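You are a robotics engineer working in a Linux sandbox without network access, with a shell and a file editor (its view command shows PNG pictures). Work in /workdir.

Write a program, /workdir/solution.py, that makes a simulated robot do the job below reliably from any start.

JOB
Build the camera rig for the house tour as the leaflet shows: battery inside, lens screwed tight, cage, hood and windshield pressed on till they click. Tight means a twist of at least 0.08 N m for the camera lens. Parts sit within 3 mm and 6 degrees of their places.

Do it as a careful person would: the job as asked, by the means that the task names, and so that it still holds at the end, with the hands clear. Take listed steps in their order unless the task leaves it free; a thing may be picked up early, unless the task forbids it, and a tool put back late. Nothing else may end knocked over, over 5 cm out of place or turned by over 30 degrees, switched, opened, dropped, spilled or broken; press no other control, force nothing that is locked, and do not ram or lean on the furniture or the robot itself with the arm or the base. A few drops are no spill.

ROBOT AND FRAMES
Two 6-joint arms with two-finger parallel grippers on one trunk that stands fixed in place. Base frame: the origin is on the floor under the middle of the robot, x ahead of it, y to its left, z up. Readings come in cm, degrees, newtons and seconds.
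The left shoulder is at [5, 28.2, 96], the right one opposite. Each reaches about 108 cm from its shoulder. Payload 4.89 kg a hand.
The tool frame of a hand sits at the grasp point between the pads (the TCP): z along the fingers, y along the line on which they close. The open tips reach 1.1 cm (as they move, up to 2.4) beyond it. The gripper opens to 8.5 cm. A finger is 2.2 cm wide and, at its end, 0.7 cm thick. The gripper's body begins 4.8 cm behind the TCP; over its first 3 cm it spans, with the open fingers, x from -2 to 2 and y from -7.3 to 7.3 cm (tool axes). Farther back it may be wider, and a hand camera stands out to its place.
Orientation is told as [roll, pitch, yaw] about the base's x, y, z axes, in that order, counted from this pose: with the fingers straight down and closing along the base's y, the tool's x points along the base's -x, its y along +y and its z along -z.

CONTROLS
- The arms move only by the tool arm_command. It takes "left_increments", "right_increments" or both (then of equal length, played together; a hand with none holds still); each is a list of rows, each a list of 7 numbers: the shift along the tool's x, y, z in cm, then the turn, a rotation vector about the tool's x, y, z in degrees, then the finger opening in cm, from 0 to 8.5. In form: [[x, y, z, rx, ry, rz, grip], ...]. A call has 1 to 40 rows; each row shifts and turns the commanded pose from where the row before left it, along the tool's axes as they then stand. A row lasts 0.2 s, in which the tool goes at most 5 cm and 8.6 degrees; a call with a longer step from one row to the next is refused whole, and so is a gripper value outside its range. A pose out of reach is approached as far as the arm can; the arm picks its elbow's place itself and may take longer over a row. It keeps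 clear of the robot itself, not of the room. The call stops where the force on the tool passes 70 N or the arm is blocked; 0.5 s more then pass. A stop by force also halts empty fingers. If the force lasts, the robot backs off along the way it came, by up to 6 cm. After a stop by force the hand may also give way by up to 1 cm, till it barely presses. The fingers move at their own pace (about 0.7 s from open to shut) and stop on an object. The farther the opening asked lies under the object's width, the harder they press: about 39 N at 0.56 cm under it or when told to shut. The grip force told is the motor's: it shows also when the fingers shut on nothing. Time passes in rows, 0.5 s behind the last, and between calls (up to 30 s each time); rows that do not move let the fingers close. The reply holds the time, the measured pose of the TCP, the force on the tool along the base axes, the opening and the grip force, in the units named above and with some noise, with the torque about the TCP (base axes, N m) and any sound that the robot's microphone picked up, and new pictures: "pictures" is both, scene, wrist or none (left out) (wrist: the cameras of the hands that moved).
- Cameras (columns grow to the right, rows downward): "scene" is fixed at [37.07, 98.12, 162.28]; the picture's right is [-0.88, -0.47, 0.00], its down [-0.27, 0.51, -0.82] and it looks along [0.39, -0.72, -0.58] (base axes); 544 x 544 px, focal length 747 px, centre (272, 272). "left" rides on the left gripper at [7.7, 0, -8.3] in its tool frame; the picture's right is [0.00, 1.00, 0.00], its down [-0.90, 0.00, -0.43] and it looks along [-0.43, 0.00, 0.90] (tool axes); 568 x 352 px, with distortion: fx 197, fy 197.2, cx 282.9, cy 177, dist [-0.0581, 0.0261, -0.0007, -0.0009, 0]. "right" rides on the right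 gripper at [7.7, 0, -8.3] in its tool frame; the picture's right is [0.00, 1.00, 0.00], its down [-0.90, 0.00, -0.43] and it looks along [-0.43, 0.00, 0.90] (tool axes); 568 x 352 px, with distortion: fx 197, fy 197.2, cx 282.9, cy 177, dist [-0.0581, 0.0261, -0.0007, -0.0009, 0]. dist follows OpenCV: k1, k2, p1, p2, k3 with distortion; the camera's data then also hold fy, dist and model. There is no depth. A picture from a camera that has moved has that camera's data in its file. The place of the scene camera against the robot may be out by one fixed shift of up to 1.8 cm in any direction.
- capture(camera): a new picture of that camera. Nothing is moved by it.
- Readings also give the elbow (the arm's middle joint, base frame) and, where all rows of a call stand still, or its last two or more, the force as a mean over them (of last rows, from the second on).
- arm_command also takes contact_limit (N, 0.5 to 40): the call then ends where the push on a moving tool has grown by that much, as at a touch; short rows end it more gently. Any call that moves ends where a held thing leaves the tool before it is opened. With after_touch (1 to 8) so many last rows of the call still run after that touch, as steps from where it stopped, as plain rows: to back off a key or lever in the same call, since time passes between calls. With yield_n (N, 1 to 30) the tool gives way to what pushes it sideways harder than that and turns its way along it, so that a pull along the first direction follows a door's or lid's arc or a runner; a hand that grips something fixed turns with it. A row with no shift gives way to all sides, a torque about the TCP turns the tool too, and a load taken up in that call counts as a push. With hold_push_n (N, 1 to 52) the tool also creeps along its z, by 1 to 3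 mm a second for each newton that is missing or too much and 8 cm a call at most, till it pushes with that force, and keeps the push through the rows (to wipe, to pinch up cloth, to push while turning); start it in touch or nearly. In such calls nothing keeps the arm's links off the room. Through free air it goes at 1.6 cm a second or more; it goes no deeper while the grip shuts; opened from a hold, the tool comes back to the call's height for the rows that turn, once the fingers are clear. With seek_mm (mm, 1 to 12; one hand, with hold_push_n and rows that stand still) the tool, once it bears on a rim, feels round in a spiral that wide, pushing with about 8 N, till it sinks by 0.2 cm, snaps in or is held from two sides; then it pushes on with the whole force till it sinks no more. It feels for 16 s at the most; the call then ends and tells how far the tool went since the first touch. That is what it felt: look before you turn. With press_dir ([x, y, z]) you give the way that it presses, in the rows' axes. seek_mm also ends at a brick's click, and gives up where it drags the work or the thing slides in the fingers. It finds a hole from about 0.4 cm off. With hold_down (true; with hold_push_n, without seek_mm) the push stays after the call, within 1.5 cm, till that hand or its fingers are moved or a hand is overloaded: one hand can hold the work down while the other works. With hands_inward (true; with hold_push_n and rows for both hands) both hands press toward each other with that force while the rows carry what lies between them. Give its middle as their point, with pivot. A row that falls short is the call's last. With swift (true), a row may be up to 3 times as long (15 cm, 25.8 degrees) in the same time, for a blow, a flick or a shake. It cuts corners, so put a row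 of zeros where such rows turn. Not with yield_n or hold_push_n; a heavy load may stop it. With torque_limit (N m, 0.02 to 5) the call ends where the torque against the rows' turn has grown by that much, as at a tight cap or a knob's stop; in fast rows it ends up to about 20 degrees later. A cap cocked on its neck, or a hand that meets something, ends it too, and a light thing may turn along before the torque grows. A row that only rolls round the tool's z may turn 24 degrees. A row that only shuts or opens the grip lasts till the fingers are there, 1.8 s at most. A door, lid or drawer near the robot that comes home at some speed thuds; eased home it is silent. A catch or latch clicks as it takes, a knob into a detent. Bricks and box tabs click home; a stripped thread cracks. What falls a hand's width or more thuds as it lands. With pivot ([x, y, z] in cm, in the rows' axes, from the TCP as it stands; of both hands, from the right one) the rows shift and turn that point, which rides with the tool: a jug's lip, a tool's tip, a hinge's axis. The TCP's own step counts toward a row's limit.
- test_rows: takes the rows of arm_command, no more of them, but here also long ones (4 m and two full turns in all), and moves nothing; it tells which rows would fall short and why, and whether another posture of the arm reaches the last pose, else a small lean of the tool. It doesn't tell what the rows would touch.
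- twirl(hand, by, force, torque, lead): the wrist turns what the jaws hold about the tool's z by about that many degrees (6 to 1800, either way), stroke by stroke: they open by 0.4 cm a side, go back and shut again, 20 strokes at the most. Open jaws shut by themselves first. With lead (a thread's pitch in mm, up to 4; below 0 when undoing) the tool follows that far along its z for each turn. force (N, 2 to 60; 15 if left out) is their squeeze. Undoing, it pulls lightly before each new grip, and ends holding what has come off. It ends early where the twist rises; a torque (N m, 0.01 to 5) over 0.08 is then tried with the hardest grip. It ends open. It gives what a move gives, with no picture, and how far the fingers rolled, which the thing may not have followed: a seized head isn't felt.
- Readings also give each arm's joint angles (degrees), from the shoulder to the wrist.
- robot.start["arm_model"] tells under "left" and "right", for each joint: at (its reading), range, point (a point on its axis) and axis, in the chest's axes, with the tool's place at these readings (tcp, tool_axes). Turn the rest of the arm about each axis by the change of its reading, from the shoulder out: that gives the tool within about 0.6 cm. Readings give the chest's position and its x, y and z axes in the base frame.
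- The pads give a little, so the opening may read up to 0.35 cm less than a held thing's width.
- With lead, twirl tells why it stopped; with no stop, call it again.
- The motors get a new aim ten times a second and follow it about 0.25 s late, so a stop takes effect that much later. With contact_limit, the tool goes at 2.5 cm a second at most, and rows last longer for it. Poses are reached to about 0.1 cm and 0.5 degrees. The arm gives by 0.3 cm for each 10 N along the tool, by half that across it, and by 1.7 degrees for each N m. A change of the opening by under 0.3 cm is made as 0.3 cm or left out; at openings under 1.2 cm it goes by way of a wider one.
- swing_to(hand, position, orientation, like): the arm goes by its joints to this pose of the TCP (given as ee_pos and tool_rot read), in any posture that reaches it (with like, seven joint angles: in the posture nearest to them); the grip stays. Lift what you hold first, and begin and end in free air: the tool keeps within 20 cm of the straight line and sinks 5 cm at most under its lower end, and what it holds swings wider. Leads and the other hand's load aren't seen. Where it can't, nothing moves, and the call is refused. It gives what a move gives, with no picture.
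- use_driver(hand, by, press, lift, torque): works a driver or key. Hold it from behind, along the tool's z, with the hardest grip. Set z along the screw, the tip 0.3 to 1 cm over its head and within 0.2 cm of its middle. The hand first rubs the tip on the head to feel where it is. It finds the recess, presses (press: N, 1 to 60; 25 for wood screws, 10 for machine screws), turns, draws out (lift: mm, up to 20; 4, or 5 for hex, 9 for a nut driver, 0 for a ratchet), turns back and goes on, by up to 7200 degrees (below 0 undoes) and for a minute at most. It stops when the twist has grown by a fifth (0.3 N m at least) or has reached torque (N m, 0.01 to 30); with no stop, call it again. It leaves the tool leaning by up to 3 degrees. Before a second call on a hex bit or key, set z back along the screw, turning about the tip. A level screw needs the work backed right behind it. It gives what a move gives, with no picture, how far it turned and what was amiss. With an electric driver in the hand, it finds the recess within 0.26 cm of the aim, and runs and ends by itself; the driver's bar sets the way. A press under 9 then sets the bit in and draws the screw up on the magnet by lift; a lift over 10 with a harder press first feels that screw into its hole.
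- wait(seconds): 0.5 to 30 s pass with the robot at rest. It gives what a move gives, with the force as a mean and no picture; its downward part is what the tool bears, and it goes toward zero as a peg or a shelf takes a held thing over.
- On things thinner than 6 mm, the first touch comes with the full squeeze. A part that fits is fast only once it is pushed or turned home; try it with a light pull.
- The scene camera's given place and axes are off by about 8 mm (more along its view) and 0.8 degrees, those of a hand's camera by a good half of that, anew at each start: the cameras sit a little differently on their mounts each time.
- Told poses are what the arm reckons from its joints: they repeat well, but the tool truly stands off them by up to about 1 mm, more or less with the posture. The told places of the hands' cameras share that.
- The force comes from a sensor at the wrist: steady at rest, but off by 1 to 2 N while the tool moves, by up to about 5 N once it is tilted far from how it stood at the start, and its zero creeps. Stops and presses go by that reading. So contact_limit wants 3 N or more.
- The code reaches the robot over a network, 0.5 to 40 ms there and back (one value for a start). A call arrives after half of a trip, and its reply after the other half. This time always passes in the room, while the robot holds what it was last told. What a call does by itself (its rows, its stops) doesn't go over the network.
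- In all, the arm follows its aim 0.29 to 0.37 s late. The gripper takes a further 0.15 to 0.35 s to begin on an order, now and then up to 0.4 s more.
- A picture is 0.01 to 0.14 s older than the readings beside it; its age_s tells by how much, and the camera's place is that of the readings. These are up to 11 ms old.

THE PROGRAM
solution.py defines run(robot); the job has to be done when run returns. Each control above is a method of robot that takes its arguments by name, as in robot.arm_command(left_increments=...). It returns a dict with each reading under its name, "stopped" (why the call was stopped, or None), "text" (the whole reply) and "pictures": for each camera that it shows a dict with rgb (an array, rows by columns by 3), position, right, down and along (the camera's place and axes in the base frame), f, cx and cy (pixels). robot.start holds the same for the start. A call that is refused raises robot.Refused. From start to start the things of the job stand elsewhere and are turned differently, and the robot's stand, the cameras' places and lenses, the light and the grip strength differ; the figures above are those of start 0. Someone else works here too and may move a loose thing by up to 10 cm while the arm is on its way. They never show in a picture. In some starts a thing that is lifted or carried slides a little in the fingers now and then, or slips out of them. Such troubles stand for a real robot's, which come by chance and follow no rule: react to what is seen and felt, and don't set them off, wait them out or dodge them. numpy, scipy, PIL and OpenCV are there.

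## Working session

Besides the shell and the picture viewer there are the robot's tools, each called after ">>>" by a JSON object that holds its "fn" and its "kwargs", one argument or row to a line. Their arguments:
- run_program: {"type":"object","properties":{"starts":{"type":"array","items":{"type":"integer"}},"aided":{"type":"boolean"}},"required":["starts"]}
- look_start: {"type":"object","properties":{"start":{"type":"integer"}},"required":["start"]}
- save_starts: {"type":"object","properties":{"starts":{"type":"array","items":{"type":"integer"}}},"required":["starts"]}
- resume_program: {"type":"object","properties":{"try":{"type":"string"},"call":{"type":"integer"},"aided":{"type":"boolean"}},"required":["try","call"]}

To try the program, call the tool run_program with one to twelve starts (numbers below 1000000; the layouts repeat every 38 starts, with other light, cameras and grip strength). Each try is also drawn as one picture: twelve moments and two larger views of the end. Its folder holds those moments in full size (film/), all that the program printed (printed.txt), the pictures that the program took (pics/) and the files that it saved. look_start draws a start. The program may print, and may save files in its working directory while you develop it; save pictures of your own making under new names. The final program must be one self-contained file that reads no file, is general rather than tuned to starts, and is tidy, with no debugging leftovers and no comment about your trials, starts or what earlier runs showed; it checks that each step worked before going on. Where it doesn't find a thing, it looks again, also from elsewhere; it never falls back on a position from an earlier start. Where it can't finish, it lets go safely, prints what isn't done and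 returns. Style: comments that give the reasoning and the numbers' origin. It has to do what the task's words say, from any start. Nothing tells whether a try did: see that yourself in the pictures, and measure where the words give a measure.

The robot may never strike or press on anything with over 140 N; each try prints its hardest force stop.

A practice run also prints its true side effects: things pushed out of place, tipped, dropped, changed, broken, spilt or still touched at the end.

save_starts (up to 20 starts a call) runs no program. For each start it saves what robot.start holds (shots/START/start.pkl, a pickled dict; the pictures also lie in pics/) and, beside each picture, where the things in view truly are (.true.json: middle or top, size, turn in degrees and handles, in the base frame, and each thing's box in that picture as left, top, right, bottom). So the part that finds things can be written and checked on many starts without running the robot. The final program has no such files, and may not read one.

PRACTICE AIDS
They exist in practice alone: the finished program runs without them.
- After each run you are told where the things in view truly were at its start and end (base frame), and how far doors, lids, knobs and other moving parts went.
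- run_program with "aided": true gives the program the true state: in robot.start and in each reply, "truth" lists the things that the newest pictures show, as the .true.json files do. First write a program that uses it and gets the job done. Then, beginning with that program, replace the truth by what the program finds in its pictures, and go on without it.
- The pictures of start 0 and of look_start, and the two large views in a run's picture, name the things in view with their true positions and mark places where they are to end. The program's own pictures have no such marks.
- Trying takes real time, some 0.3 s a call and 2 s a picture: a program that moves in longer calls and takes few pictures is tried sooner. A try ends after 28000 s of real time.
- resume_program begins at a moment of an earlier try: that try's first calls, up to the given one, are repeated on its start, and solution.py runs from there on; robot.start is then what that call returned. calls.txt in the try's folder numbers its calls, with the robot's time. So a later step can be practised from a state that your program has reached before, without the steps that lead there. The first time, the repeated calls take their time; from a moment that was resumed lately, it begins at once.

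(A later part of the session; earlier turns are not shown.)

```bash
cd /workdir && cat src/m_job.py
```

```text
# ----------------------------------------------------------------------------------------------
# The job
# ----------------------------------------------------------------------------------------------

# The sockets have 0.6 mm of play to each side, about as much as sight and arm err. If a part
# lands on the rim, these offsets are tried in turn.
NUDGES = [(0, 0)] * 2 + [(radius * np.cos(a), radius * np.sin(a))
                         for radius, start in ((0.09, 0), (0.16, 30), (0.22, 0))
                         for a in np.radians(start + np.array([0, 180, 60, 240, 120, 300]))]


class Job(Planner):
    @property
    def snaps(self):
        return sum(hand.snaps for hand in self.hands)

    # Picking up and putting down

    def pick(self, hand, part, grip, T):
        """Returns empty-handed if a close look calls for another plan."""
        self.park(self.other(hand))
        hand.jaws(grip.opening)
        self.travel(hand, T @ shift(z=-BACK))
        before = part.pose
        self.confirm(part, self.look(hand))
        goal = part.like(part.pose, before) @ inv(before) @ T
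        distance, angle = gap(goal, T)
        if distance > 0.5 or angle > 4:
            return
        if grip.flush and angle_between(goal[:3, 2], -Z) < 5:       # flat, but for the fit's error
            goal = frame(goal[:3, 3], -Z, goal[:3, 0])
        lift = (part.rim + 1) * (part.pose[:3, :3] @ part.way) if part.lodged else HOVER * Z
        heaviest = hand.borne + part.weight + 1.7       # a board or the rig adds 3 N or more
        self.close_on(hand, part, goal, grip)
        hand.take(part)
        gripped = hand.aim
        if hand.line(pose(lift) @ gripped, 0.7, contact_limit=15) or hand.borne > heaviest:
            hand.line(gripped, 0.3, contact_limit=8)
            self.let_go(hand)
            raise Trouble(f"the {part.name} is caught on something")

    def close_on(self, hand, part, T, grip):
        hand.settle(T @ shift(z=1.5 - BACK))
        hand.line(T @ shift(z=-0.6), 0.5, contact_limit=6)
        hand.line(T, 0.2, contact_limit=6)
        if gap(hand.T, T)[0] < 0.3:
            if grip.flush:      # the tips feel the table, then slide along it step by step
                hand.line(T @ shift(z=1.0), 0.1, contact_limit=3.5)
                tips = hand.aim @ shift(z=fingertip(hand.width))
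                for hand.opening in grip.width + np.array([0.8, 0.4, 0.1, -0.2]):
                    hand.rows(np.array([tips @ shift(z=-fingertip(hand.opening))] * 2))
            hand.jaws(grip.shut)
            # The pads give by up to 0.35 cm, and foam by more.
            if not hand.empty and -0.45 - part.squeeze < hand.width - grip.width < 0.25:
                return
        self.withdraw(hand, grip.opening)
        raise Trouble(f"the fingers did not close on the {part.name} as they should")

    def withdraw(self, hand, opening):
        hand.jaws(min(opening, 8.5))
        path = hand.aim @ pose(np.outer(np.arange(1, BACK + 1), -Z))
        hand.follow(path[np.isfinite(hand.strain(hand.kin.inverse(path)))], contact_limit=8)

    def let_go(self, hand):
        part, hand.load = hand.load, None
        self.withdraw(hand, hand.width + (2.2 if part.squeeze else 1.4))       # foam springs back

    def put_down(self, hand, part, T):
        """Returns with the part still in hand if it has slid too far for this place."""
        self.park(self.other(hand))
        self.travel(hand, shift(z=HOVER) @ T @ hand.grasp)
        view = self.look(hand)
        self.check_for_moves(view)
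        self.measure_load(hand, [view])
        if not self.has_room(hand, shift(z=0.1) @ T @ hand.grasp):
            return
        hand.settle(shift(z=0.7) @ T @ hand.grasp)
        hand.line(shift(z=-0.8) @ T @ hand.grasp, 0.12, contact_limit=3.5)
        if part.pose[2, 3] > T[2, 3] + 0.4:
            hand.line(shift(z=HOVER) @ hand.aim)
            raise Trouble(f"something is in the way of setting the {part.name} down")
        self.let_go(hand)
        part.pose = shift(z=self.ground_under(apply(T, part.shape.middle))
                          - lowest(part.shape, T)) @ T
        part.views = [self.look(hand)]

    def free(self, hand):
        """Sets down what the hand holds. A part that has swung so far in the fingers that it can
        neither be stood nor laid flat is lowered till one end touches, and left to settle."""
        part = hand.load
        T = self.rest_for(hand, part.steady)
        if T is not None:
            return self.put_down(hand, part, T)
        T = self.rest_for(hand, leaning((0, 25, 45, 65)) @ inv(hand.grasp))
        if T is None:
            raise Trouble(f"there is no place to set the {part.name} down")
        self.put_down(hand, part, T)
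        if not hand.load:
            part.pose = None
            raise Trouble(f"the {part.name} had to be set down at a slant")

    def has_room(self, hand, T):
        return hand.room(T[None], hand_bulk(hand.width), self.clutter(hand.load))[0] > 0

    # Mounting

    def measure(self, hand):
        """Both cameras' view of the rig, and of the held part that is to go on it."""
        part, views = hand.load, [self.look(h) for h in self.hands]
        self.follow_rig(views)
        if part:
            support = self.measure_load(hand, views, self.rig_freedoms(part.host))
            if support[part] < 0.4 or support[part.host] < 0.4:
                raise Trouble(f"the {part.name} and the {part.host.name} are not seen clearly")

    @contextlib.contextmanager
    def assisted(self, hand, part, T):
        """The other hand watches the part go on at T; for the lens and the hood it also holds the
        camera. Whatever happens meanwhile, both hands come away from the rig in the end."""
        helper = self.other(hand)
        try:
            if part in (self.lens, self.hood):
                steady = Grip(5.6, HOLD[None], np.zeros(1))
                helper.jaws(steady.opening)
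                self.travel(helper, self.camera.pose @ HOLD @ shift(z=-BACK))
                self.measure(hand)
                self.close_on(helper, self.camera, self.camera.pose @ HOLD, steady)
            else:
                helper.jaws(8.5)
                self.travel(helper, self.viewpoints(helper, part, T))
                self.measure(hand)
            yield
        finally:
            try:
                if hand.load and (part.on or self.back_out(hand, part.rim + HOVER)):
                    self.let_go(hand)
            finally:
                if helper.opening == 0:
                    self.withdraw(helper, 7.0)

    def mount(self, hand, part, T):
        """Returns with the part still in hand if it has slid too far to go on."""
        seat = inv(part.host.pose) @ T

        def over_seat(height, nudge=(0, 0)):
            aside = frame((0, 0, 0), part.way, X)[:3, :2] @ nudge
            return part.host.pose @ seat @ pose(height * part.way + aside) @ hand.grasp

        self.park(self.other(hand))
        self.travel(hand, over_seat(part.rim + HOVER))
        with self.assisted(hand, part, T):
            self.insert(hand, part, over_seat)
        if not hand.load:
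            views = [self.look(h) for h in self.hands]
            self.follow_rig(views)
            self.check_seat(part, views)
            if not part.on:
                raise Trouble(f"the {part.name} does not sit as it should")

    def back_out(self, hand, height):
        """Draws the held part back to this height over its seat; tells if it sticks."""
        part = hand.load
        way = part.home[:3, :3] @ part.way
        return hand.line(pose(max(height - part.height, 0) * way) @ hand.aim, 0.3, contact_limit=12)

    def insert(self, hand, part, over_seat):
        """Feels the held part into its socket and fastens it."""
        # The rig rocks under about 10 N on an end of the cage.
        feel = 10 if part in (self.battery, self.cage, self.camera) else 7
        height = part.rim + 0.4
        for nudge in NUDGES:
            if not will_do(part, hand.grasp):
                return
            deepest, deep_enough = -0.5, 0.5
            if not self.has_room(hand, over_seat(0.25)):
                if not (part.slack and self.has_room(hand, over_seat(part.slack))):
                    return
                deepest, deep_enough = part.slack, part.slack + 0.4
            hand.settle(over_seat(height))
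            grasp = hand.grasp
            self.measure(hand)
            if gap(grasp, hand.grasp)[1] > 15:      # too far to be made up for so near the rig
                return
            if part.squeeze:
                hand.settle(over_seat(height))
                self.ease_on(hand, part)
            else:
                hand.settle(over_seat(height, nudge))
                snaps = self.snaps
                hand.line(over_seat(deepest, nudge), 0.13, contact_limit=feel)
                if part.height < deep_enough and part is self.lens:
                    self.screw(hand, CATCH)
                elif part.height < deep_enough:
                    part.fast = not part.push or self.snaps > snaps or self.push(hand, part)
                    part.on = part.fast or part is self.cage        # the hood would fall off
            if part.on:
                return
            # A part that is well in only eases off, to be centred anew.
            height = part.height + 0.3 if part.height < part.rim - 0.6 else part.rim + 0.4
            self.back_out(hand, height)
        raise Trouble(f"the {part.name} does not go on")

    def ease_on(self, hand, part):
        """Squeezed foam does not go over the microphone, and it drops out of jaws that ease their
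        grip. So it is stood on the tip first, and led down as the jaws give way in two steps.
        If it is over 1.3 mm off, the first step tilts it, and the second would let it topple."""

        def give_way(opening, depth):
            hand.jaws(max(opening, hand.width + 0.34))      # under 0.3 cm the jaws would open wide
            hand.line(shift(z=-depth) @ hand.aim, 0.1, contact_limit=3)

        at_rim, grasp = shift(z=part.rim - part.height) @ hand.aim, hand.grasp
        hand.line(shift(z=-0.8) @ at_rim, 0.1, contact_limit=3)
        try:
            give_way(2.8, 0.3)
            self.measure(hand)
            if angle_between(grasp[2, :3], hand.grasp[2, :3]) < 3:
                give_way(3.26, 0.9)
                self.check_seat(part, [self.look(h) for h in self.hands])
                part.on = part.on and part.height < part.rim - 0.7
        finally:
            if not part.on:
                hand.line(at_rim, 0.3)
                hand.jaws(part.squeeze)

    def push(self, hand, part, slack=0.8):
        """Pushes ever harder till the part clicks; slowly, so as to overshoot by 3 N at most."""
        snaps, way = self.snaps, part.home[:3, :3] @ part.way
        goal = pose(-(slack + part.push / 10) * way) @ hand.aim
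        for force in part.push * np.array([1, 1.3, 1.65]):
            if not hand.line(goal, 0.06, contact_limit=float(force)):
                hand.line(hand.T)       # eases off, as the arm does by itself after a stop
            if self.snaps > snaps:
                return True
        return False

    def screw(self, hand, first_turn):
        """Turns the lens till it is tight, once a light pull shows that its thread has caught."""
        start = hand.aim
        hand.rows(start @ turn(Z, np.linspace(0, first_turn, 10)[1:]), hold_push_n=5)
        if not hand.line(hand.aim @ shift(z=-0.7), 0.08, contact_limit=4):
            return hand.settle(start @ shift(z=-0.7))
        self.lens.on = True
        hand.rows(np.array([hand.aim] * 4), hold_push_n=4)
        for _ in range(6):      # the thread is three turns of 1 mm; 0.08 N m are asked for
            hand.twirl(by=360, force=20, torque=0.15, lead=1)
            self.lens.fast = "torque asked for" in hand.text
            if self.lens.fast:
                return
            if hand.width < 1:
                raise Trouble("the jaws have slipped off the lens")
        raise Trouble("the lens does not get tight")

    def screw_again(self):
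        """Takes a new grip on a lens that sits on the mount but is not tight. It gets no first
        turn, which has no limit to its torque and might strip a thread that is nearly home."""
        lens, grip, options = self.lens, self.lens.grips[0], []
        for hand in self.hands:
            costs, places = self.access(hand, lens, grip, lens.pose, True, True)
            best = (costs + grip.costs).argmin()
            options.append((costs[best], hand, inv(lens.pose) @ places[best] @ grip.poses[best]))
        cost, hand, grasp = min(options, key=lambda option: option[0])
        if np.isinf(cost):
            raise Trouble("no hand gets to the lens")
        self.park(self.other(hand))
        hand.jaws(grip.opening)
        self.travel(hand, lens.pose @ grasp @ shift(z=-BACK))
        with self.assisted(hand, lens, lens.pose):
            self.close_on(hand, lens, lens.pose @ grasp, grip)
            hand.take(lens)
            self.screw(hand, 0)

    def press(self, part):
        """Presses the cage (in its tray) or the windshield home with the shut fingertips."""
        before = part.pose
        found = self.touch(apply(before, (3.4 if part is self.cage else 5.7) * Z), (0, 15),
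                           [(height * Z, self.clutter()) for height in (HOVER, 0.9)])
        if not found:
            raise Trouble(f"there is no room to press the {part.name}")
        hand, T = found
        self.park(self.other(hand))
        hand.jaws(min(hand.opening, 4.5))       # open enough to look past the fingers
        self.travel(hand, shift(z=HOVER + 1) @ T)
        self.follow_rig([self.look(hand)])
        hand.jaws(0)
        T = part.pose @ inv(before) @ T
        hand.settle(shift(z=0.6) @ T)
        part.fast = self.push(hand, part, 1.0 + part.height)
        hand.line(shift(z=HOVER) @ T, 0.5)
        if not part.fast:
            raise Trouble(f"the {part.name} does not click")

    def shove(self, part):
        """Pushes a part that cannot be gripped into the open, with the shut fingertips."""
        found, part.approaches = self.plan_shove(part), 0
        if not found:
            raise Trouble(f"no grasp brings the {part.name} to its place")
        hand, T, stroke = found
        self.park(self.other(hand))
        hand.jaws(0)
        self.travel(hand, shift(z=HOVER) @ T)
        felt = hand.line(shift(z=-0.3) @ T, 0.13, contact_limit=3.5)
        if not felt or hand.aim[2, 3] < T[2, 3] + 0.4:
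            hand.line(shift(z=0.08) @ (hand.aim if felt else T))
            hand.line(pose(stroke) @ hand.aim, 0.4, contact_limit=8)
        hand.line(pose(HOVER * Z - 0.1 * stroke) @ hand.aim, 0.7, contact_limit=8)
        part.shoved_from.append(part.middle)
        part.pose = None
        raise Trouble(f"the {part.name} had to be shoved into the open")

    # The whole

    def advance(self, part):
        """One move toward having the part in its place."""
        if part.pose is None:
            raise Trouble(f"the {part.name} is not found")
        if part is self.tripod:
            part.seat = self.rig_place()
            if np.allclose(part.seat, part.pose):
                part.on = part.fast = True
                return
        goal = part.host.pose @ part.seat if part.host else part.seat
        busy = any(load not in (None, part) for load in self.loads)
        leg = None if part.on or busy else self.plan(part, goal)
        for hand in self.hands:
            if hand.load and (hand.load is not part or not (leg or busy)):
                return self.free(hand)
        if part.on:
            return self.screw_again() if part is self.lens else self.press(part)
        if not part.lodged and (not leg or part.approaches > 3):
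            return self.shove(part)
        if not leg:
            raise Trouble(f"no grasp brings the {part.name} to its place")
        hand, grip, T, end, final = leg
        if hand.load is not part:
            self.pick(hand, part, grip, T)
        elif final and part.host:
            self.mount(hand, part, end)
        else:
            self.put_down(hand, part, end)
            part.on = part.fast = final and not hand.load

    def undone(self):
        return [part for part in self.parts if not (part.on and part.fast)]

    def clear(self, hand):
        """Lays down whatever the hand still holds, and takes the hand away."""
        if hand.load:
            self.free(hand)
        self.park(hand)


def run(robot):
    job, troubles, informed = Job(robot), 0, False
    for _ in range(100):        # a part takes two moves, and two more for each change of grasp
        try:
            if not informed:
                job.take_stock()
                informed = True
            if job.undone():
                job.advance(job.undone()[0])
            if not job.undone():
                job.inspect()
                if not job.undone():
                    break
                raise Trouble(f"the {job.undone()[0].name} does not sit as it should")
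        except Exception as why:        # a refused call or a failed fit must not strand the arms
            troubles, informed = troubles + 1, False
            if troubles > 12:
                print(f"Giving up, since {why}.")
                break
            print(f"Looking again, since {why}.")
    for hand in job.hands * 3:      # setting a part down may take more than one go
        try:
            job.clear(hand)
        except Exception as why:
            print(f"The {hand.side} hand is not clear yet, since {why}.")
    print("Not done: " + ", ".join(part.name for part in job.undone()) if job.undone() else "Done.")
```

```bash
cd /workdir && cat tmp/rp.py && cat tmp/devtail.py && cat src/k_bench.py
```

```text
exec(open('/workdir/tmp/dev.py').read())
from PIL import Image
def loadall(f):
    out=[]; f=open(f,'rb')
    while True:
        try: out.append(pickle.load(f))
        except EOFError: return out
def v6(D): return np.r_[D[:3,3],turn_vector(D)]
class Run:
    def __init__(s,pat):
        s.dir=sorted(glob.glob('/workdir/runs/'+pat))[-1]
        s.rec=loadall(s.dir+'/rec.pkl'); s.start=s.rec[0]; s.Refused=KeyError
        try: s.states=loadall(s.dir+'/states.pkl')
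        except FileNotFoundError: s.states=[]
        s.job=Job(s); s.pic=dict(zip([i for i,r in enumerate(s.rec) if i and r[0]=='capture'][::-1],sorted(glob.glob(s.dir+'/pics/*.png'),key=lambda f:int(f.split('/')[-1].split('_')[0]))[::-1])); s.pic=dict(sorted(s.pic.items()))
    def restore(s,n,tag=None):
        st=[x for x in s.states if x[0]<=n and (tag is None or x[1]==tag)][-1][2]; s.set(st); return s.job
    def set(s,st):
        J=s.job; named={t.name:t for t in [J.table,J.leaflet,*J.boards,*J.parts]}
        for k,t in named.items():
            t.pose,t.on,t.fast=st.get(k,(None,0,0))
        for h in J.hands:
            v=st[h.side]; h.eye.error,h.eye.gain,l,h.grasp,h.opening=v[:5]; h.load=named[l] if l else None
            if len(v)>5: h.T,h.q,h.width=v[5:]
    def readings(s,n):
        k=n
        while k>0 and 'left_ee_pos' not in s.rec[k][2]: k-=1
        for h in s.job.hands:
            l=h.load; h.load=None; h.read(s.rec[k][2]); h.load=l
    def capture(s,camera):
        p=dict(s.rec[s.n][2]['pictures'][camera]); p['rgb']=np.array(Image.open(s.pic[s.n]).convert('RGB'))
        return {'pictures':{camera:p}}
    def view(s,n):
        s.n=n; side=s.rec[n][1]['camera']; s.readings(n)
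        return s.job.look(s.job.hands[side=='right'])
def overlay(view,things,scene,zoom=2,centre=None,size=None,col=((0,255,0),(255,0,255),(0,255,255),(255,255,0))):
    im=cv2.resize(view.rgb,None,fx=zoom,fy=zoom,interpolation=cv2.INTER_CUBIC)
    for i,t in enumerate(things):
        e=Edges(view,t.shape,t.pose,view.robot_bulk,[x for x in scene if x is not t])
        for p in (view.project(apply(t.pose,e.points))+.5)*zoom-.5: cv2.circle(im,(int(round(p[0])),int(round(p[1]))),0 if zoom<3 else 1,col[i%4],-1)
    if centre is not None:
        c=(view.project(centre)*zoom).astype(int); im=np.pad(im,((size,size),(size,size),(0,0))); c=np.clip(c,0,np.array(im.shape[1::-1])-2*size)+size
        im=im[c[1]-size//2:c[1]+size//2,c[0]-size//2:c[0]+size//2]
    return im
def save(ims,n=None,f='/workdir/tmp/a.png'):
    n=n or len(ims); ims=list(ims)+[0*ims[0]]*(-len(ims)%n)
    Image.fromarray(np.vstack([np.hstack(ims[i:i+n]) for i in range(0,len(ims),n)])).save(f)
def caps(R,a,b): return [n for n in R.pic if a<=n<=b]
def shot(R,n,names,zoom=3,size=380,fitit=None):
    J=R.restore(n); v=R.view(n); P={p.name:p for p in J.parts}
    for h in J.hands:
        if h.load: h.load.pose=h.T@inv(h.grasp)
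    ts=[P[k] for k in names]
    return overlay(v,ts,J.scene,zoom,ts[0].middle,size)
def path(R,n):
    name,k,c=R.rec[n]
    if name!='arm_command': return None,None,None
    side='left' if 'left_increments' in k else 'right'; R.readings(n-1); h=R.job.hands[side=='right']; T=h.T; out=[T]
    for r in k[side+'_increments']:
        for _ in range(4): T=T@small_move(np.array(r[:6])/4); out.append(T)
    return h,np.array(out),h.width
PROFILE=0
RESUME=None
import pickle, time, copy, traceback, sys
np.set_printoptions(precision=2,suppress=True,linewidth=200)
_LOG=open('log.txt','w') if not globals().get('REPLAY') else sys.stdout
_N=[0]; _T0=time.time()
def log(*a): print(_N[0],*a,file=_LOG,flush=True)
class Rec:
    def __init__(s,robot):
        s.r=robot; s.start=robot.start; s.Refused=robot.Refused; s.f=open('rec.pkl','wb'); pickle.dump(pickle.load(open('/workdir/runs/'+RESUME[0]+'/rec.pkl','rb')) if RESUME else robot.start,s.f)
    def __getattr__(s,name):
        def call(**k):
            r=getattr(s.r,name)(**k); _N[0]+=1
            c=dict(r); c['pictures']={a:{x:y for x,y in b.items() if x!='rgb'} for a,b in (r.get('pictures') or {}).items()}
            pickle.dump((name,k,c),s.f); s.f.flush()
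            ex=[l.split('): the force on the tool changed by as')[0][:150] for l in r['text'].split('\n') if l and not l.startswith(('left_','right_','chest','t:')) and 'joints allow' not in l and 'so far:' not in l] if name!='capture' else []
            if ex:
                h=k.get('hand') or ('left' if 'left_increments' in k else 'right')
                log('   >',name,h[0],{a:b for a,b in k.items() if 'incr' not in a},r[h+'_contact_force'],ex)
            return r
        return call
def v6(D): return np.r_[D[:3,3],turn_vector(D)]
def hook(cls,name,before=None,after=None):
    f=getattr(cls,name)
    def g(s,*a,**k):
        m=before(s,*a) if before else None
        r=f(s,*a,**k)
        if after: after(s,r,m,*a)
        return r
    setattr(cls,name,g)
_fit=fit; LAST={}
def fit(*a,**k):
    r=_fit(*a,**k); LAST.update({t.name:round(float(x),2) for t,x in r.items()}); return r
hook(Bench,'find',after=lambda s,r,m,t,v:log('find',t.name,'%.2f'%r,t.middle,t.pose[2,:3]))
hook(Bench,'first_survey',after=lambda s,r,m:log('eyes',*[v6(h.eye.error) for h in s.hands],'%.0fs'%(time.time()-_T0)))
hook(Planner,'plan',after=lambda s,r,m,p,g:r and log('plan',p.name,r[0].side,'held' if r[0].load else 'w%.1f lean %.0f'%(r[1].width,angle_between(r[2][:3,2],-Z)),'final' if r[4] else ('rest',r[3][:3,3],r[3][2,:3]),'%.0fs'%(time.time()-_T0)))
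hook(Bench,'confirm',lambda s,p,v:p.pose,lambda s,r,m,p,v:log(' confirm',v6(inv(m)@p.pose),LAST[p.name]))
hook(Planner,'plan_shove',after=lambda s,r,m,p:r and log('shove',p.name,r[0].side,r[1][:3,3],r[1][:3,2],r[2]))
hook(Job,'close_on',after=lambda s,r,m,h,p,*a:log(' closed',p.name,h.width))
hook(Bench,'measure_load',lambda s,h,*a:(h.load.pose,h.load.host and h.load.host.pose),lambda s,r,m,h,*a:log(' load',v6(inv(m[0])@h.load.pose),'%.2f'%r[h.load],*(['host',v6(inv(m[1])@h.load.host.pose),'%.2f'%r[h.load.host],'rel',v6(inv(h.load.home)@h.load.pose)] if h.load.host in r else [])))
def _line(s,goal,step=2.0,f=Hand.line,**k):
    r=f(s,goal,step,**k); p=s.load
    if p and p.host and p.host.on and step<0.15 and gap(p.pose,p.home)[0]<6: log('  at',v6(inv(p.home)@p.pose))
    return r
Hand.line=_line
def _seated(s,part,views,f=Bench.check_seat):
    global fit
    g=fit; got=[]
    def spy(*a,**k):
        r=g(*a,**k); got.append(v6(inv(part.home)@part.pose)); got.append('%.2f g%.1f'%(r[part],s.evidence(part,views)[0])); return r
    fit=spy
    try: r=f(s,part,views)
    finally: fit=g
    log(' SEATED' if part.on else ' UNSEATED',part.name,*got); return r
Bench.check_seat=_seated
_ST=open('states.pkl','wb')
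def state(s): return {t.name:(t.pose,getattr(t,'on',0),getattr(t,'fast',0)) for t in s.scene}|{h.side:(h.eye.error,h.eye.gain,h.load and h.load.name,h.grasp,h.opening,h.T,h.q,h.width) for h in s.hands}
def dump(s,tag): pickle.dump((_N[0],tag,state(s)),_ST); _ST.flush()
hook(Job,'advance',lambda s,p:dump(s,'advance'))
hook(Bench,'look',after=lambda s,r,m,h:dump(s,h.side))
if RESUME:
    def _loadall(f):
        out=[]; f=open(f,'rb')
        while True:
            try: out.append(pickle.load(f))
            except EOFError: return out
    _D='/workdir/runs/'+RESUME[0]
    def _init(s,robot,f=Bench.__init__):
        rec=_loadall(_D+'/rec.pkl'); now=robot.start; robot.start=rec[0]; f(s,robot)
        st=[x for x in _loadall(_D+'/states.pkl') if x[0]<=RESUME[1]][-1][2]
        named={t.name:t for t in [s.table,s.leaflet,*s.boards,*s.parts]}
        for k,t in named.items(): t.pose,t.on,t.fast=st.get(k,(None,0,0))
        for h in s.hands:
            h.eye.error,h.eye.gain,l,h.grasp,h.opening=st[h.side][:5]; h.load=None; h.read(now); h.aim=h.T
            if l and not h.empty: h.load=named[l]; h.hold=h.opening; h.read(now)
            elif l: named[l].pose=None
        s.surveys=1; s.tripod.seat=s.tripod.pose
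    Bench.__init__=_init
_print=print
def print(*a,**k):
    _print(*a,**k)
    if not k: log('!!',*a)
    if sys.exc_info()[0] not in (None,Trouble) and not k: _print('BUG',traceback.format_exc()[-1200:])
_run=run
def run(robot):
    import cProfile; pr=cProfile.Profile(time.process_time) if PROFILE else None
    try:
        if pr: pr.runcall(_run,Rec(robot)); pr.dump_stats('prof.out')
        else: _run(Rec(robot))
    except Exception: print(traceback.format_exc()[-1500:])
    import resource; print('calls',_N[0],'%.0fs cpu %.0fs %.0f MB'%(time.time()-_T0,time.process_time(),resource.getrusage(0).ru_maxrss/1e3))


# ----------------------------------------------------------------------------------------------
# The bench: what is known about the table, and how it is kept up to date by looking
# ----------------------------------------------------------------------------------------------

# The left hand's survey (the right one's is mirrored): the camera's place, the spot that it
# looks at, and the way of the picture's long side. Every spot in reach is seen from three sides.
SURVEY = [((58, 44, 102), (80, 38, 75), Y), ((58, 12, 102), (80, 20, 75), Y),
          ((70, 20, 104), (79, 0, 75), X), ((80, 6, 102), (83, 24, 75), X),
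          ((76, 28, 102), (92, 28, 75), Y), ((88, 32, 104), (83, 30, 75), X),
          ((80, 58, 102), (82, 38, 75), X)]
PARKED = (52, 52, 104)
BACK = 7.0          # how far the open hand comes in and leaves straight along its fingers
HOVER = 3.0         # how far over the table, or short of a rim, a carried part stops for a look
# Before anything is seen: the table with parts of up to 11 cm, and where the leaflet may stand.
UNSEEN = crate((58, 150), 200, (0, 85)) + crate((96, 150), 200, (0, 33)).at(
    shift(96, 0, TABLE_TOP) @ turn(Y, 29) @ shift(-96, 0, 0))
# The ways in which a part may slide between the pads, the near ones and the far ones: its swings
# about the tool's y, small moves round each, and by how much better they must fit to be believed.
SLIDES = [(swings, np.array([(x, 0, z, 0, a, 0) for x in cm for z in cm for a in degrees]), doubt)
          for swings, cm, degrees, doubt in (
              ([0], np.linspace(-2, 2, 33), range(-27, 28, 3), 0.04),
              (range(-80, 81, 20), np.linspace(-5, 5, 51), range(-8, 9, 4), 0.08))]
# The ways in which the rig may skid on the table.
SKIDS = np.array([(x, y, 0, 0, 0, a) for x in np.linspace(-2.4, 2.4, 33)
                  for y in np.linspace(-2.4, 2.4, 33) for a in range(-9, 10, 3)])


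def aims(place, target, rolls=np.arange(0, 360, 15)):
    """Poses of the TCP that put the camera at a place, with the target clear above the fingers."""
    facing = frame(place, np.subtract(target, place), Y)[..., None, :, :]
    return facing @ turn(Z, rolls) @ turn(X, -12) @ inv(CAMERA_MOUNT)


def label_vote(battery, views):
    """Above 0 if the battery's pale print lies 3.4 to 4.8 cm up its broad faces, as it does when
    the battery is the right way round."""
    x, z = np.meshgrid(np.linspace(-0.7, 0.7, 8), np.linspace(0.8, 5.4, 24))
    printed = np.where((z > 3.3) & (z < 4.9), 1.0, 0) - ((z > 2.5) & (z < 3.3) | (z > 4.9))
    pattern = (printed - printed[::-1])[:, 0]
    pattern -= np.polyval(np.polyfit(z[:, 0], pattern, 1), z[:, 0])     # blind to shading
    vote = 0
    for view, side in itertools.product(views, (1, -1)):
        points = apply(battery.pose, np.dstack([x, 0 * x + side * 0.9, z]))
        eye, pixels = view.pose[:3, 3], view.project(points).astype(np.float32)
        facing = side * unit(eye - battery.middle) @ battery.pose[:3, 1]
        hidden = np.isfinite(view.robot_bulk.cast(eye, unit(points - eye).reshape(-1, 3)))
        if facing > 0.3 and view.eye.inside(pixels).all() and not hidden.any():
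            red = cv2.remap(view.image, pixels, None, cv2.INTER_LINEAR)[..., 0]
            vote += facing * np.log(red + 0.05).mean(1) @ pattern
    return vote


def hole_vote(windshield, views):
    """Above 0 if its open end, and not its dome, shows a spot that is darker than all around it.
    It may lie 4 mm off the model's axis. Less light falls into a level hole than an upright one."""
    telling = 0.38 - 0.2 * abs(windshield.pose[2, 2])       # as a logarithm of the brightness
    circle = turn(Z, range(0, 360, 20))[:, :3, 0]
    offsets = np.array(list(itertools.product((-0.4, -0.2, 0, 0.2, 0.4), repeat=3)))[:, None]
    vote = 0
    for view, (side, z) in itertools.product(views, ((-1, 0), (1, 5.5))):
        points = apply(windshield.pose, np.vstack([0.35 * circle, 1.2 * circle]) + z * Z + offsets)
        eye, pixels = view.pose[:3, 3], view.project(points).astype(np.float32)
        rays = points[len(points) // 2] - eye
        facing = -side * unit(rays[0]) @ windshield.pose[:3, 2]
        hidden = view.robot_bulk.cast(eye, unit(rays)) < np.linalg.norm(rays, axis=1)
        if facing > 0.4 and view.eye.inside(pixels).all() and not hidden.any():
            red = np.log(cv2.remap(view.image, pixels, None, cv2.INTER_LINEAR)[..., 0] + 0.05)
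            darker = (np.percentile(red[:, 18:], 25, axis=1) - np.median(red[:, :18], axis=1)).max()
            vote -= side * min(darker - telling, telling) * facing / np.linalg.norm(rays[0])
    return vote


class Bench:
    def __init__(self, robot):
        self.hands = [Hand(robot, "left"), Hand(robot, "right")]
        squarely = range(-45, 46, 15)
        self.table, self.leaflet = Thing("table", yaws=[0]), Thing("leaflet", yaws=squarely)
        self.boards = [Thing("left board", yaws=squarely), Thing("right board", yaws=squarely)]
        self.parts = make_parts()
        self.tripod, self.battery, self.cage, self.camera, self.lens, self.hood = self.parts[:6]
        self.surveys = 0

    @property
    def scene(self):
        things = [self.table, self.leaflet, *self.boards, *self.parts]
        return [thing for thing in things if thing.pose is not None]

    @property
    def edge(self):
        """The x of the table's front edge."""
        return self.table.middle[0] + self.table.shape.low[0]

    @property
    def rig(self):
        return [self.tripod] + [part for part in self.parts[1:] if part.on]

    @property
    def loads(self):
        return [hand.load for hand in self.hands]

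    def other(self, hand):
        return self.hands[hand is self.hands[0]]

    def clutter(self, *without):
        """The bulk of all but the arms. Loose parts are the least certain, and easily upset."""
        total = UNSEEN if self.table.pose is None else NOTHING
        for thing in self.scene:
            if thing not in without:
                known = thing in (self.table, *self.boards, *self.rig)
                total += thing.bulk.grown(0 if known else 0.3).at(thing.pose)
        return total

    def travel(self, hand, goals):
        hand.travel(goals, self.clutter(hand.load) + self.other(hand).bulk())

    def park(self, hand):
        """Out of the other arm's way. A load is kept low and over the table."""
        goal = pose(PARKED * hand.mirror, FINGERS_DOWN)
        if hand.load:
< truncated lines 274-360 >
...):
            self.find(thing, views)
        support = fit(views, [standing([thing]) for thing in self.scene], self.scene,
                      (5, 4, 3, 2, 1.5, 1, 1, 0.8, 0.8), calibrate=True)
        if min(support.values()) < 0.5:
            for thing in self.scene:
                thing.pose = None
            raise Trouble("the table, its boards and the tripod are not seen clearly")
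        self.find_parts(self.parts[1:], views)

    def find_parts(self, parts, views):
        """Large ones first, since each find helps to explain the pictures for the next."""
        for part in parts:
            part.pose = None
        for part in sorted(parts, key=lambda part: -part.shape.faces[2].mean()):
            if self.find(part, views) < 0.5:
                part.pose = None

    def evidence(self, thing, views):
        """The mean gain of the thing's colours in the views, and how many views' worth is seen."""
        backdrops = [Backdrop(view, [t for t in self.scene if t is not thing]) for view in views]
        _, gain, seen = weigh(thing.shape, thing.pose[None], backdrops, 200)
        return gain[0], seen[0]

    def doubt(self, part):
        """Calls for a new survey, unless the last one has found the part where it was thought to
        be: glare on a glossy face misleads one view, and would do so again."""
        if not part.doubted:
            part.doubted = True
            raise Trouble(f"the {part.name} seems no longer to be where it was")

    def check_for_moves(self, view):
        """A loose part in plain view must be where it was."""
        for part in self.parts:
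            if part.pose is not None and not part.on and part not in self.loads:
                if np.linalg.norm(part.middle - view.pose[:3, 3]) < 35:
                    gain, seen = self.evidence(part, [view])
                    if gain < 0 and seen > 0.7:
                        self.doubt(part)

    def confirm(self, part, view):
        """Refines a lying part's pose with a close view, which has the last word on its place."""
        self.check_for_moves(view)
        part.views.append(view)
        if len(part.views) > 1:
            fit(part.views, [loose(part) if part.ups else standing([part])], self.scene)
        # Only a close view tells which end of a fallen filter has the cut corners.
        unsure = part.name == "filter" and abs(part.pose[2, 1]) > 0.7 and not part.approaches
        before, fits = part.pose, []
        for part.pose in [before, part.upended] if unsure else [before]:
            sliding = Freedom([part], pose(part.middle), [1, 1, 0.002, 0.02, 0.02, 5])
            support = fit([view], [sliding], self.scene, (5, 4, 3, 2, 1.5, 1, 0.8), 0.001)
            fits.append((support[part], part.pose))
        support, part.pose = max(fits, key=lambda result: result[0])
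        if support < 0.4:
            part.pose = before
            self.doubt(part)
        # The filter jams in its slot if it is gripped 1.5 degrees askew; the board shows the way.
        slot = part.like(self.boards[1].pose @ FILTER_SLOT, part.pose)
        if part.name == "filter" and np.less(gap(part.pose, slot), (1, 20)).all():
            part.pose = pose(part.pose[:3, 3], slot[:3, :3])
        part.approaches += 1

    def take_stock(self):
        """A new survey, after which every thing is either seen where it is or counted as lost."""
        if self.table.pose is None:
            return self.first_survey()
        for hand in self.hands:
            if hand.load:       # it may have swung in the fingers, and hang lower than thought
                self.measure_load(hand, [self.look(hand)])
        views = self.survey()

        def stays(thing, freedom):
            return (fit(views, [freedom], self.scene)[thing] > 0.5
                    and self.evidence(thing, views)[0] > 0.3)

        for thing in (self.leaflet, *self.boards):
            if not stays(thing, standing([thing])):
                self.find(thing, views)
        moved = self.tripod not in self.loads and (
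            self.tripod.pose is None or not stays(self.tripod, standing(self.rig)))
        if moved:
            self.find_rig(views)
        if self.tripod.on:
            views += self.inspect()
        if moved and len(self.rig) == 1:        # its place has to be judged anew
            self.tripod.on = False
        lying = [part for part in self.parts[1:] if not part.on and part not in self.loads]
        for part in lying:
            part.views = [view for view in views + part.views[-1:] * part.lodged
                          if part.pose is not None and view.eye.inside(view.project(part.middle))]
        # A part that was reached for twice in vain may have been misread.
        self.find_parts([part for part in lying if part.pose is None or not (
            part.lodged or part.approaches < 2 and stays(part, loose(part)))], views)

    def inspect(self):
        """Looks at the rig from four sides and checks each seat, that of a missing part too."""
        centre = apply(self.tripod.pose, 14 * Z)
        views = [view for hand in self.hands if not hand.load for view in self.look_round(hand, [
            (centre + offset * hand.mirror, centre, Y) for offset in ((-15, 13, 11), (3, 19, 13))])]
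        self.follow_rig(views)
        for part in self.parts[1:]:
            if part not in self.loads and (part.on or part.pose is None or part.lodged):
                self.check_seat(part, views)
        return views

    def find_rig(self, views):
        """The tripod's legs look alike, so what it carries helps to tell how it is turned."""
        carried = {part: np.eye(4) if part is self.tripod else inv(self.tripod.pose) @ part.pose
                   for part in self.rig}
        for part in carried:
            part.pose = None
        self.find(self.tripod, views)
        finds = []
        for T in self.tripod.pose @ turn(Z, [0, 120, 240]):
            for part, offset in carried.items():
                part.pose = T @ offset
            support = fit(views, [standing(self.rig)], self.scene)
            finds.append((np.mean(list(support.values())), support[self.tripod], self.tripod.pose))
        _, support, T = max(finds, key=lambda find: find[0])
        for part, offset in carried.items():
            part.pose = T @ offset
        self.tripod.views = views
        if support < 0.5:
            raise Trouble("the tripod is not seen standing")

    def follow_rig(self, views):
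        """The light rig skids at a touch. Fits it as a whole, with each finished part on its seat;
        if its edges are not found nearby, it is searched for."""
        for part in self.rig[1:]:
            if part.fast:
                part.pose = part.home
        before = {part: part.pose for part in self.rig}

        def fitted(move, sigmas):
            for part, T in before.items():
                part.pose = move @ T
            shares = np.array(list(fit(views, [standing(self.rig)], self.scene, sigmas).values()))
            return (shares.sum() / max((shares > 0).sum(), 1),      # a hidden part has no say
                    self.tripod.pose @ inv(before[self.tripod]))

        support, move = fitted(np.eye(4), (6, 5, 4, 3, 2, 1.5))
        if support < 0.6:
            moves = before[self.tripod] @ small_move(SKIDS) @ inv(before[self.tripod])
            for part, T in before.items():
                part.pose = T
            scores = sum(weigh_edges(part, moves @ T, views, self.scene)
                         for part, T in before.items())
            if fitted(moves[scores.argmax()], (3, 2.5, 2, 1.5))[0] < support:
                fitted(move, (1.5,))

    def check_seat(self, part, views):
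        """Looks for the part on its seat and along its way there. It is on if it sits within the
        job's 3 mm and 6 degrees, or is yet to be pressed home. A hidden part stays as it was,
        and so does one that has clicked or is screwed on."""
        if part.host.pose is None or not part.host.on:
            part.on = False
            return
        if part.fast and part.fastens:
            part.on, part.pose = True, part.home
            return
        before, part.pose = part.pose, part.host.pose @ part.seat
        part.pose = part.pose if before is None else part.like(part.pose, before)
        if self.evidence(part, views)[1] < 0.15:
            part.pose = before
            return
        tried = part.pose @ pose(np.outer(np.arange(0, part.rim + 0.5, 0.1), part.way))
        clearest = tried[weigh_edges(part, tried, views, self.scene).argmax()]
        rest, results = [other for other in self.rig if other is not part], []
        # A looser fit always finds a few more edges, which the seated one is given credit for.
        for part.pose, play, credit in ((tried[0], 0.02, 0.08), (clearest, 0.3, 0)):
            support = fit(views, [standing(rest), loose(part, play, 10 * play)], self.scene)[part]
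            gain = self.evidence(part, views)[0]
            results.append((support + credit + 0.2 * min(gain, 0.5), support > 0.4 and gain > -0.2,
                            part.pose))
        _, seen, part.pose = max(results, key=lambda result: result[0])
        allowed = part.rim if part.fastens else 0
        nearest = part.home @ pose(np.clip(part.height, 0, allowed) * part.way)
        distance, angle = gap(*np.array([part.pose, nearest]) @ pose(part.shape.middle))
        scale = 2.5 if part.squeeze else 1      # the foam leans on the tip till it is pressed home
        part.on = seen and distance < 0.3 * scale and angle < 6 * scale and part is not self.hood
        part.fast = part.on and not part.fastens
        part.pose, part.views = nearest if part.on else part.pose if seen else None, views

    def likely_slides(self, hand, views, before, swings, slides):
        """The poses, 2.5 mm or more apart, to which the held part has most likely slid."""
        part, pivot = hand.load, pose(apply(before, hand.load.shape.middle), hand.T[:3, :3])
        moves, tried, scores = pivot @ small_move(slides) @ inv(pivot), [], []
        for part.pose in pivot @ turn(Y, swings) @ inv(pivot) @ before:
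            pinched = part.bulk.at(inv(hand.T) @ moves @ part.pose).clearance(finger_bulk(0), 0) < 0
            tried.append(moves[pinched] @ part.pose)
            scores.append(weigh_edges(part, tried[-1], views, self.scene))
        tried, scores = np.concatenate(tried), np.concatenate(scores)
        tried = tried[np.argsort(-scores)[:np.sum(scores > 0.8 * scores.max())]]
        corners, kept = part.shape.hull[::len(part.shape.hull) // 8], []
        while len(tried) and len(kept) < 5:
            kept.append(tried[0])
            tried = tried[np.abs(apply(tried - tried[0], corners)).max((1, 2)) > 0.25]
        return kept

    def measure_load(self, hand, views, freedoms=()):
        """Fits the held part together with the other freedoms. The pads keep it in their plane,
        but within that it may have slid by more than a fit from its old pose would find."""
        part, before, shape = hand.load, hand.load.pose, hand.load.shape
        if part.squeeze:
            part.shape = Squashed(shape, hand.grasp[:3, 1], min(hand.width / 3.32, 1))
        play = 0.1 if len(views) > 1 else 0.002     # one view cannot tell depth

        def fitted(start, others=(), sigmas=(2, 1.7, 1.4, 1.2, 1, 0.8)):
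            part.pose = start
            between = Freedom([part], pose(part.middle, hand.T[:3, :3]),
                              [0.5, play, 0.5, 10 * play, 10, 10 * play])
            return fit(views, [between, *others], self.scene, sigmas)

        support = fitted(before, freedoms, (3, 2.5, 2, 1.7, 1.4, 1.2, 1, 0.8, 0.8))
        merit, best = support[part], part.pose
        for swings, slides, doubt in SLIDES:
            for start in self.likely_slides(hand, views, before, swings, slides):
                found = fitted(start)[part]
                if found - doubt > merit:
                    merit, support[part], best = found - doubt, found, part.pose
            if support[part] > 0.72:
                break
        part.pose, part.shape, hand.grasp = best, shape, inv(best) @ hand.T
        return support

    def rig_freedoms(self, host):
        """The rig slides easily, and the host may sit a little loosely on it."""
        play = Freedom([host], pose(host.middle), [0.1, 0.1, 0.1, 0.1, 0.1, 2])
        return [standing(self.rig), play]

    def viewpoints(self, hand, part, target):
        """Poses from which the free hand sees the held part meet its seat, the best first: near,
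        unhidden, from a little above, and across the line of sight of the hand that holds it."""
        worker = self.other(hand)
        at_rim = target @ pose(part.rim * part.way)
        spot = apply(at_rim, part.shape.middle - part.way * np.ptp(part.shape.hull @ part.way) / 2)
        path = target @ pose(np.outer([0, part.rim + HOVER], part.way)) @ worker.grasp
        path = np.concatenate([path, path[:1] @ shift(z=-BACK)])
        sweep = (hand_bulk(worker.width + 1.4).at(path)
                 + arm_bulk(worker.kin, worker.kin.inverse(path)))
        sweep = sum((Bulk(poses, sweep.halves, sweep.radii) for poses in sweep.poses), NOTHING)
        ways = DIRECTIONS[(DIRECTIONS[:, 2] > 0.15) & (DIRECTIONS[:, 2] < 0.8)]
        places = np.vstack([spot + distance * ways for distance in (14, 19)])
        points = apply(at_rim, part.shape.points[::len(part.shape.points) // 40])
        hiders = [thing for thing in self.rig if thing is not part.host]
        own_line = unit(spot - (at_rim @ worker.grasp @ CAMERA_MOUNT)[:3, 3])
        merit = []
        for place in places:
            depth, _ = first_hit(place, unit(points - place),
                                 hand_bulk(worker.width).at(at_rim @ worker.grasp), hiders)
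            shown = np.mean(depth > np.linalg.norm(points - place, axis=1))
            across = np.linalg.norm(np.cross(unit(spot - place), own_line))
            if part.squeeze:        # only its flank shows how the foam has swung between the pads
                across *= (unit(spot - place) @ path[0, :3, 1]) ** 2
            backed = min(0.5 - unit(spot - place)[2], 1)        # by the table rather than the wall
            merit.append(shown * across * backed * np.linalg.norm(spot - place) ** -0.5)
        poses = aims(places, spot, np.arange(0, 360, 30))
        merit = np.array(merit)[:, None] * (1 - 0.15 * np.abs(poses[..., 2, 1]))
        poses, merit = poses.reshape(-1, 4, 4), merit.ravel()
        merit /= 1 + hand.strain(hand.kin.inverse(poses))
        merit[hand.room(poses, hand_bulk(hand.width), self.clutter() + sweep) < 1.9] = 0
        if merit.max() == 0:
            raise Trouble(f"there is no place from which to watch the {part.name}")
        best = merit.reshape(len(places), -1).argmax(1) + np.arange(len(places)) * 12
        best = best[np.argsort(-merit[best])[:15]]
        return poses[best[merit[best] > 0]]
```

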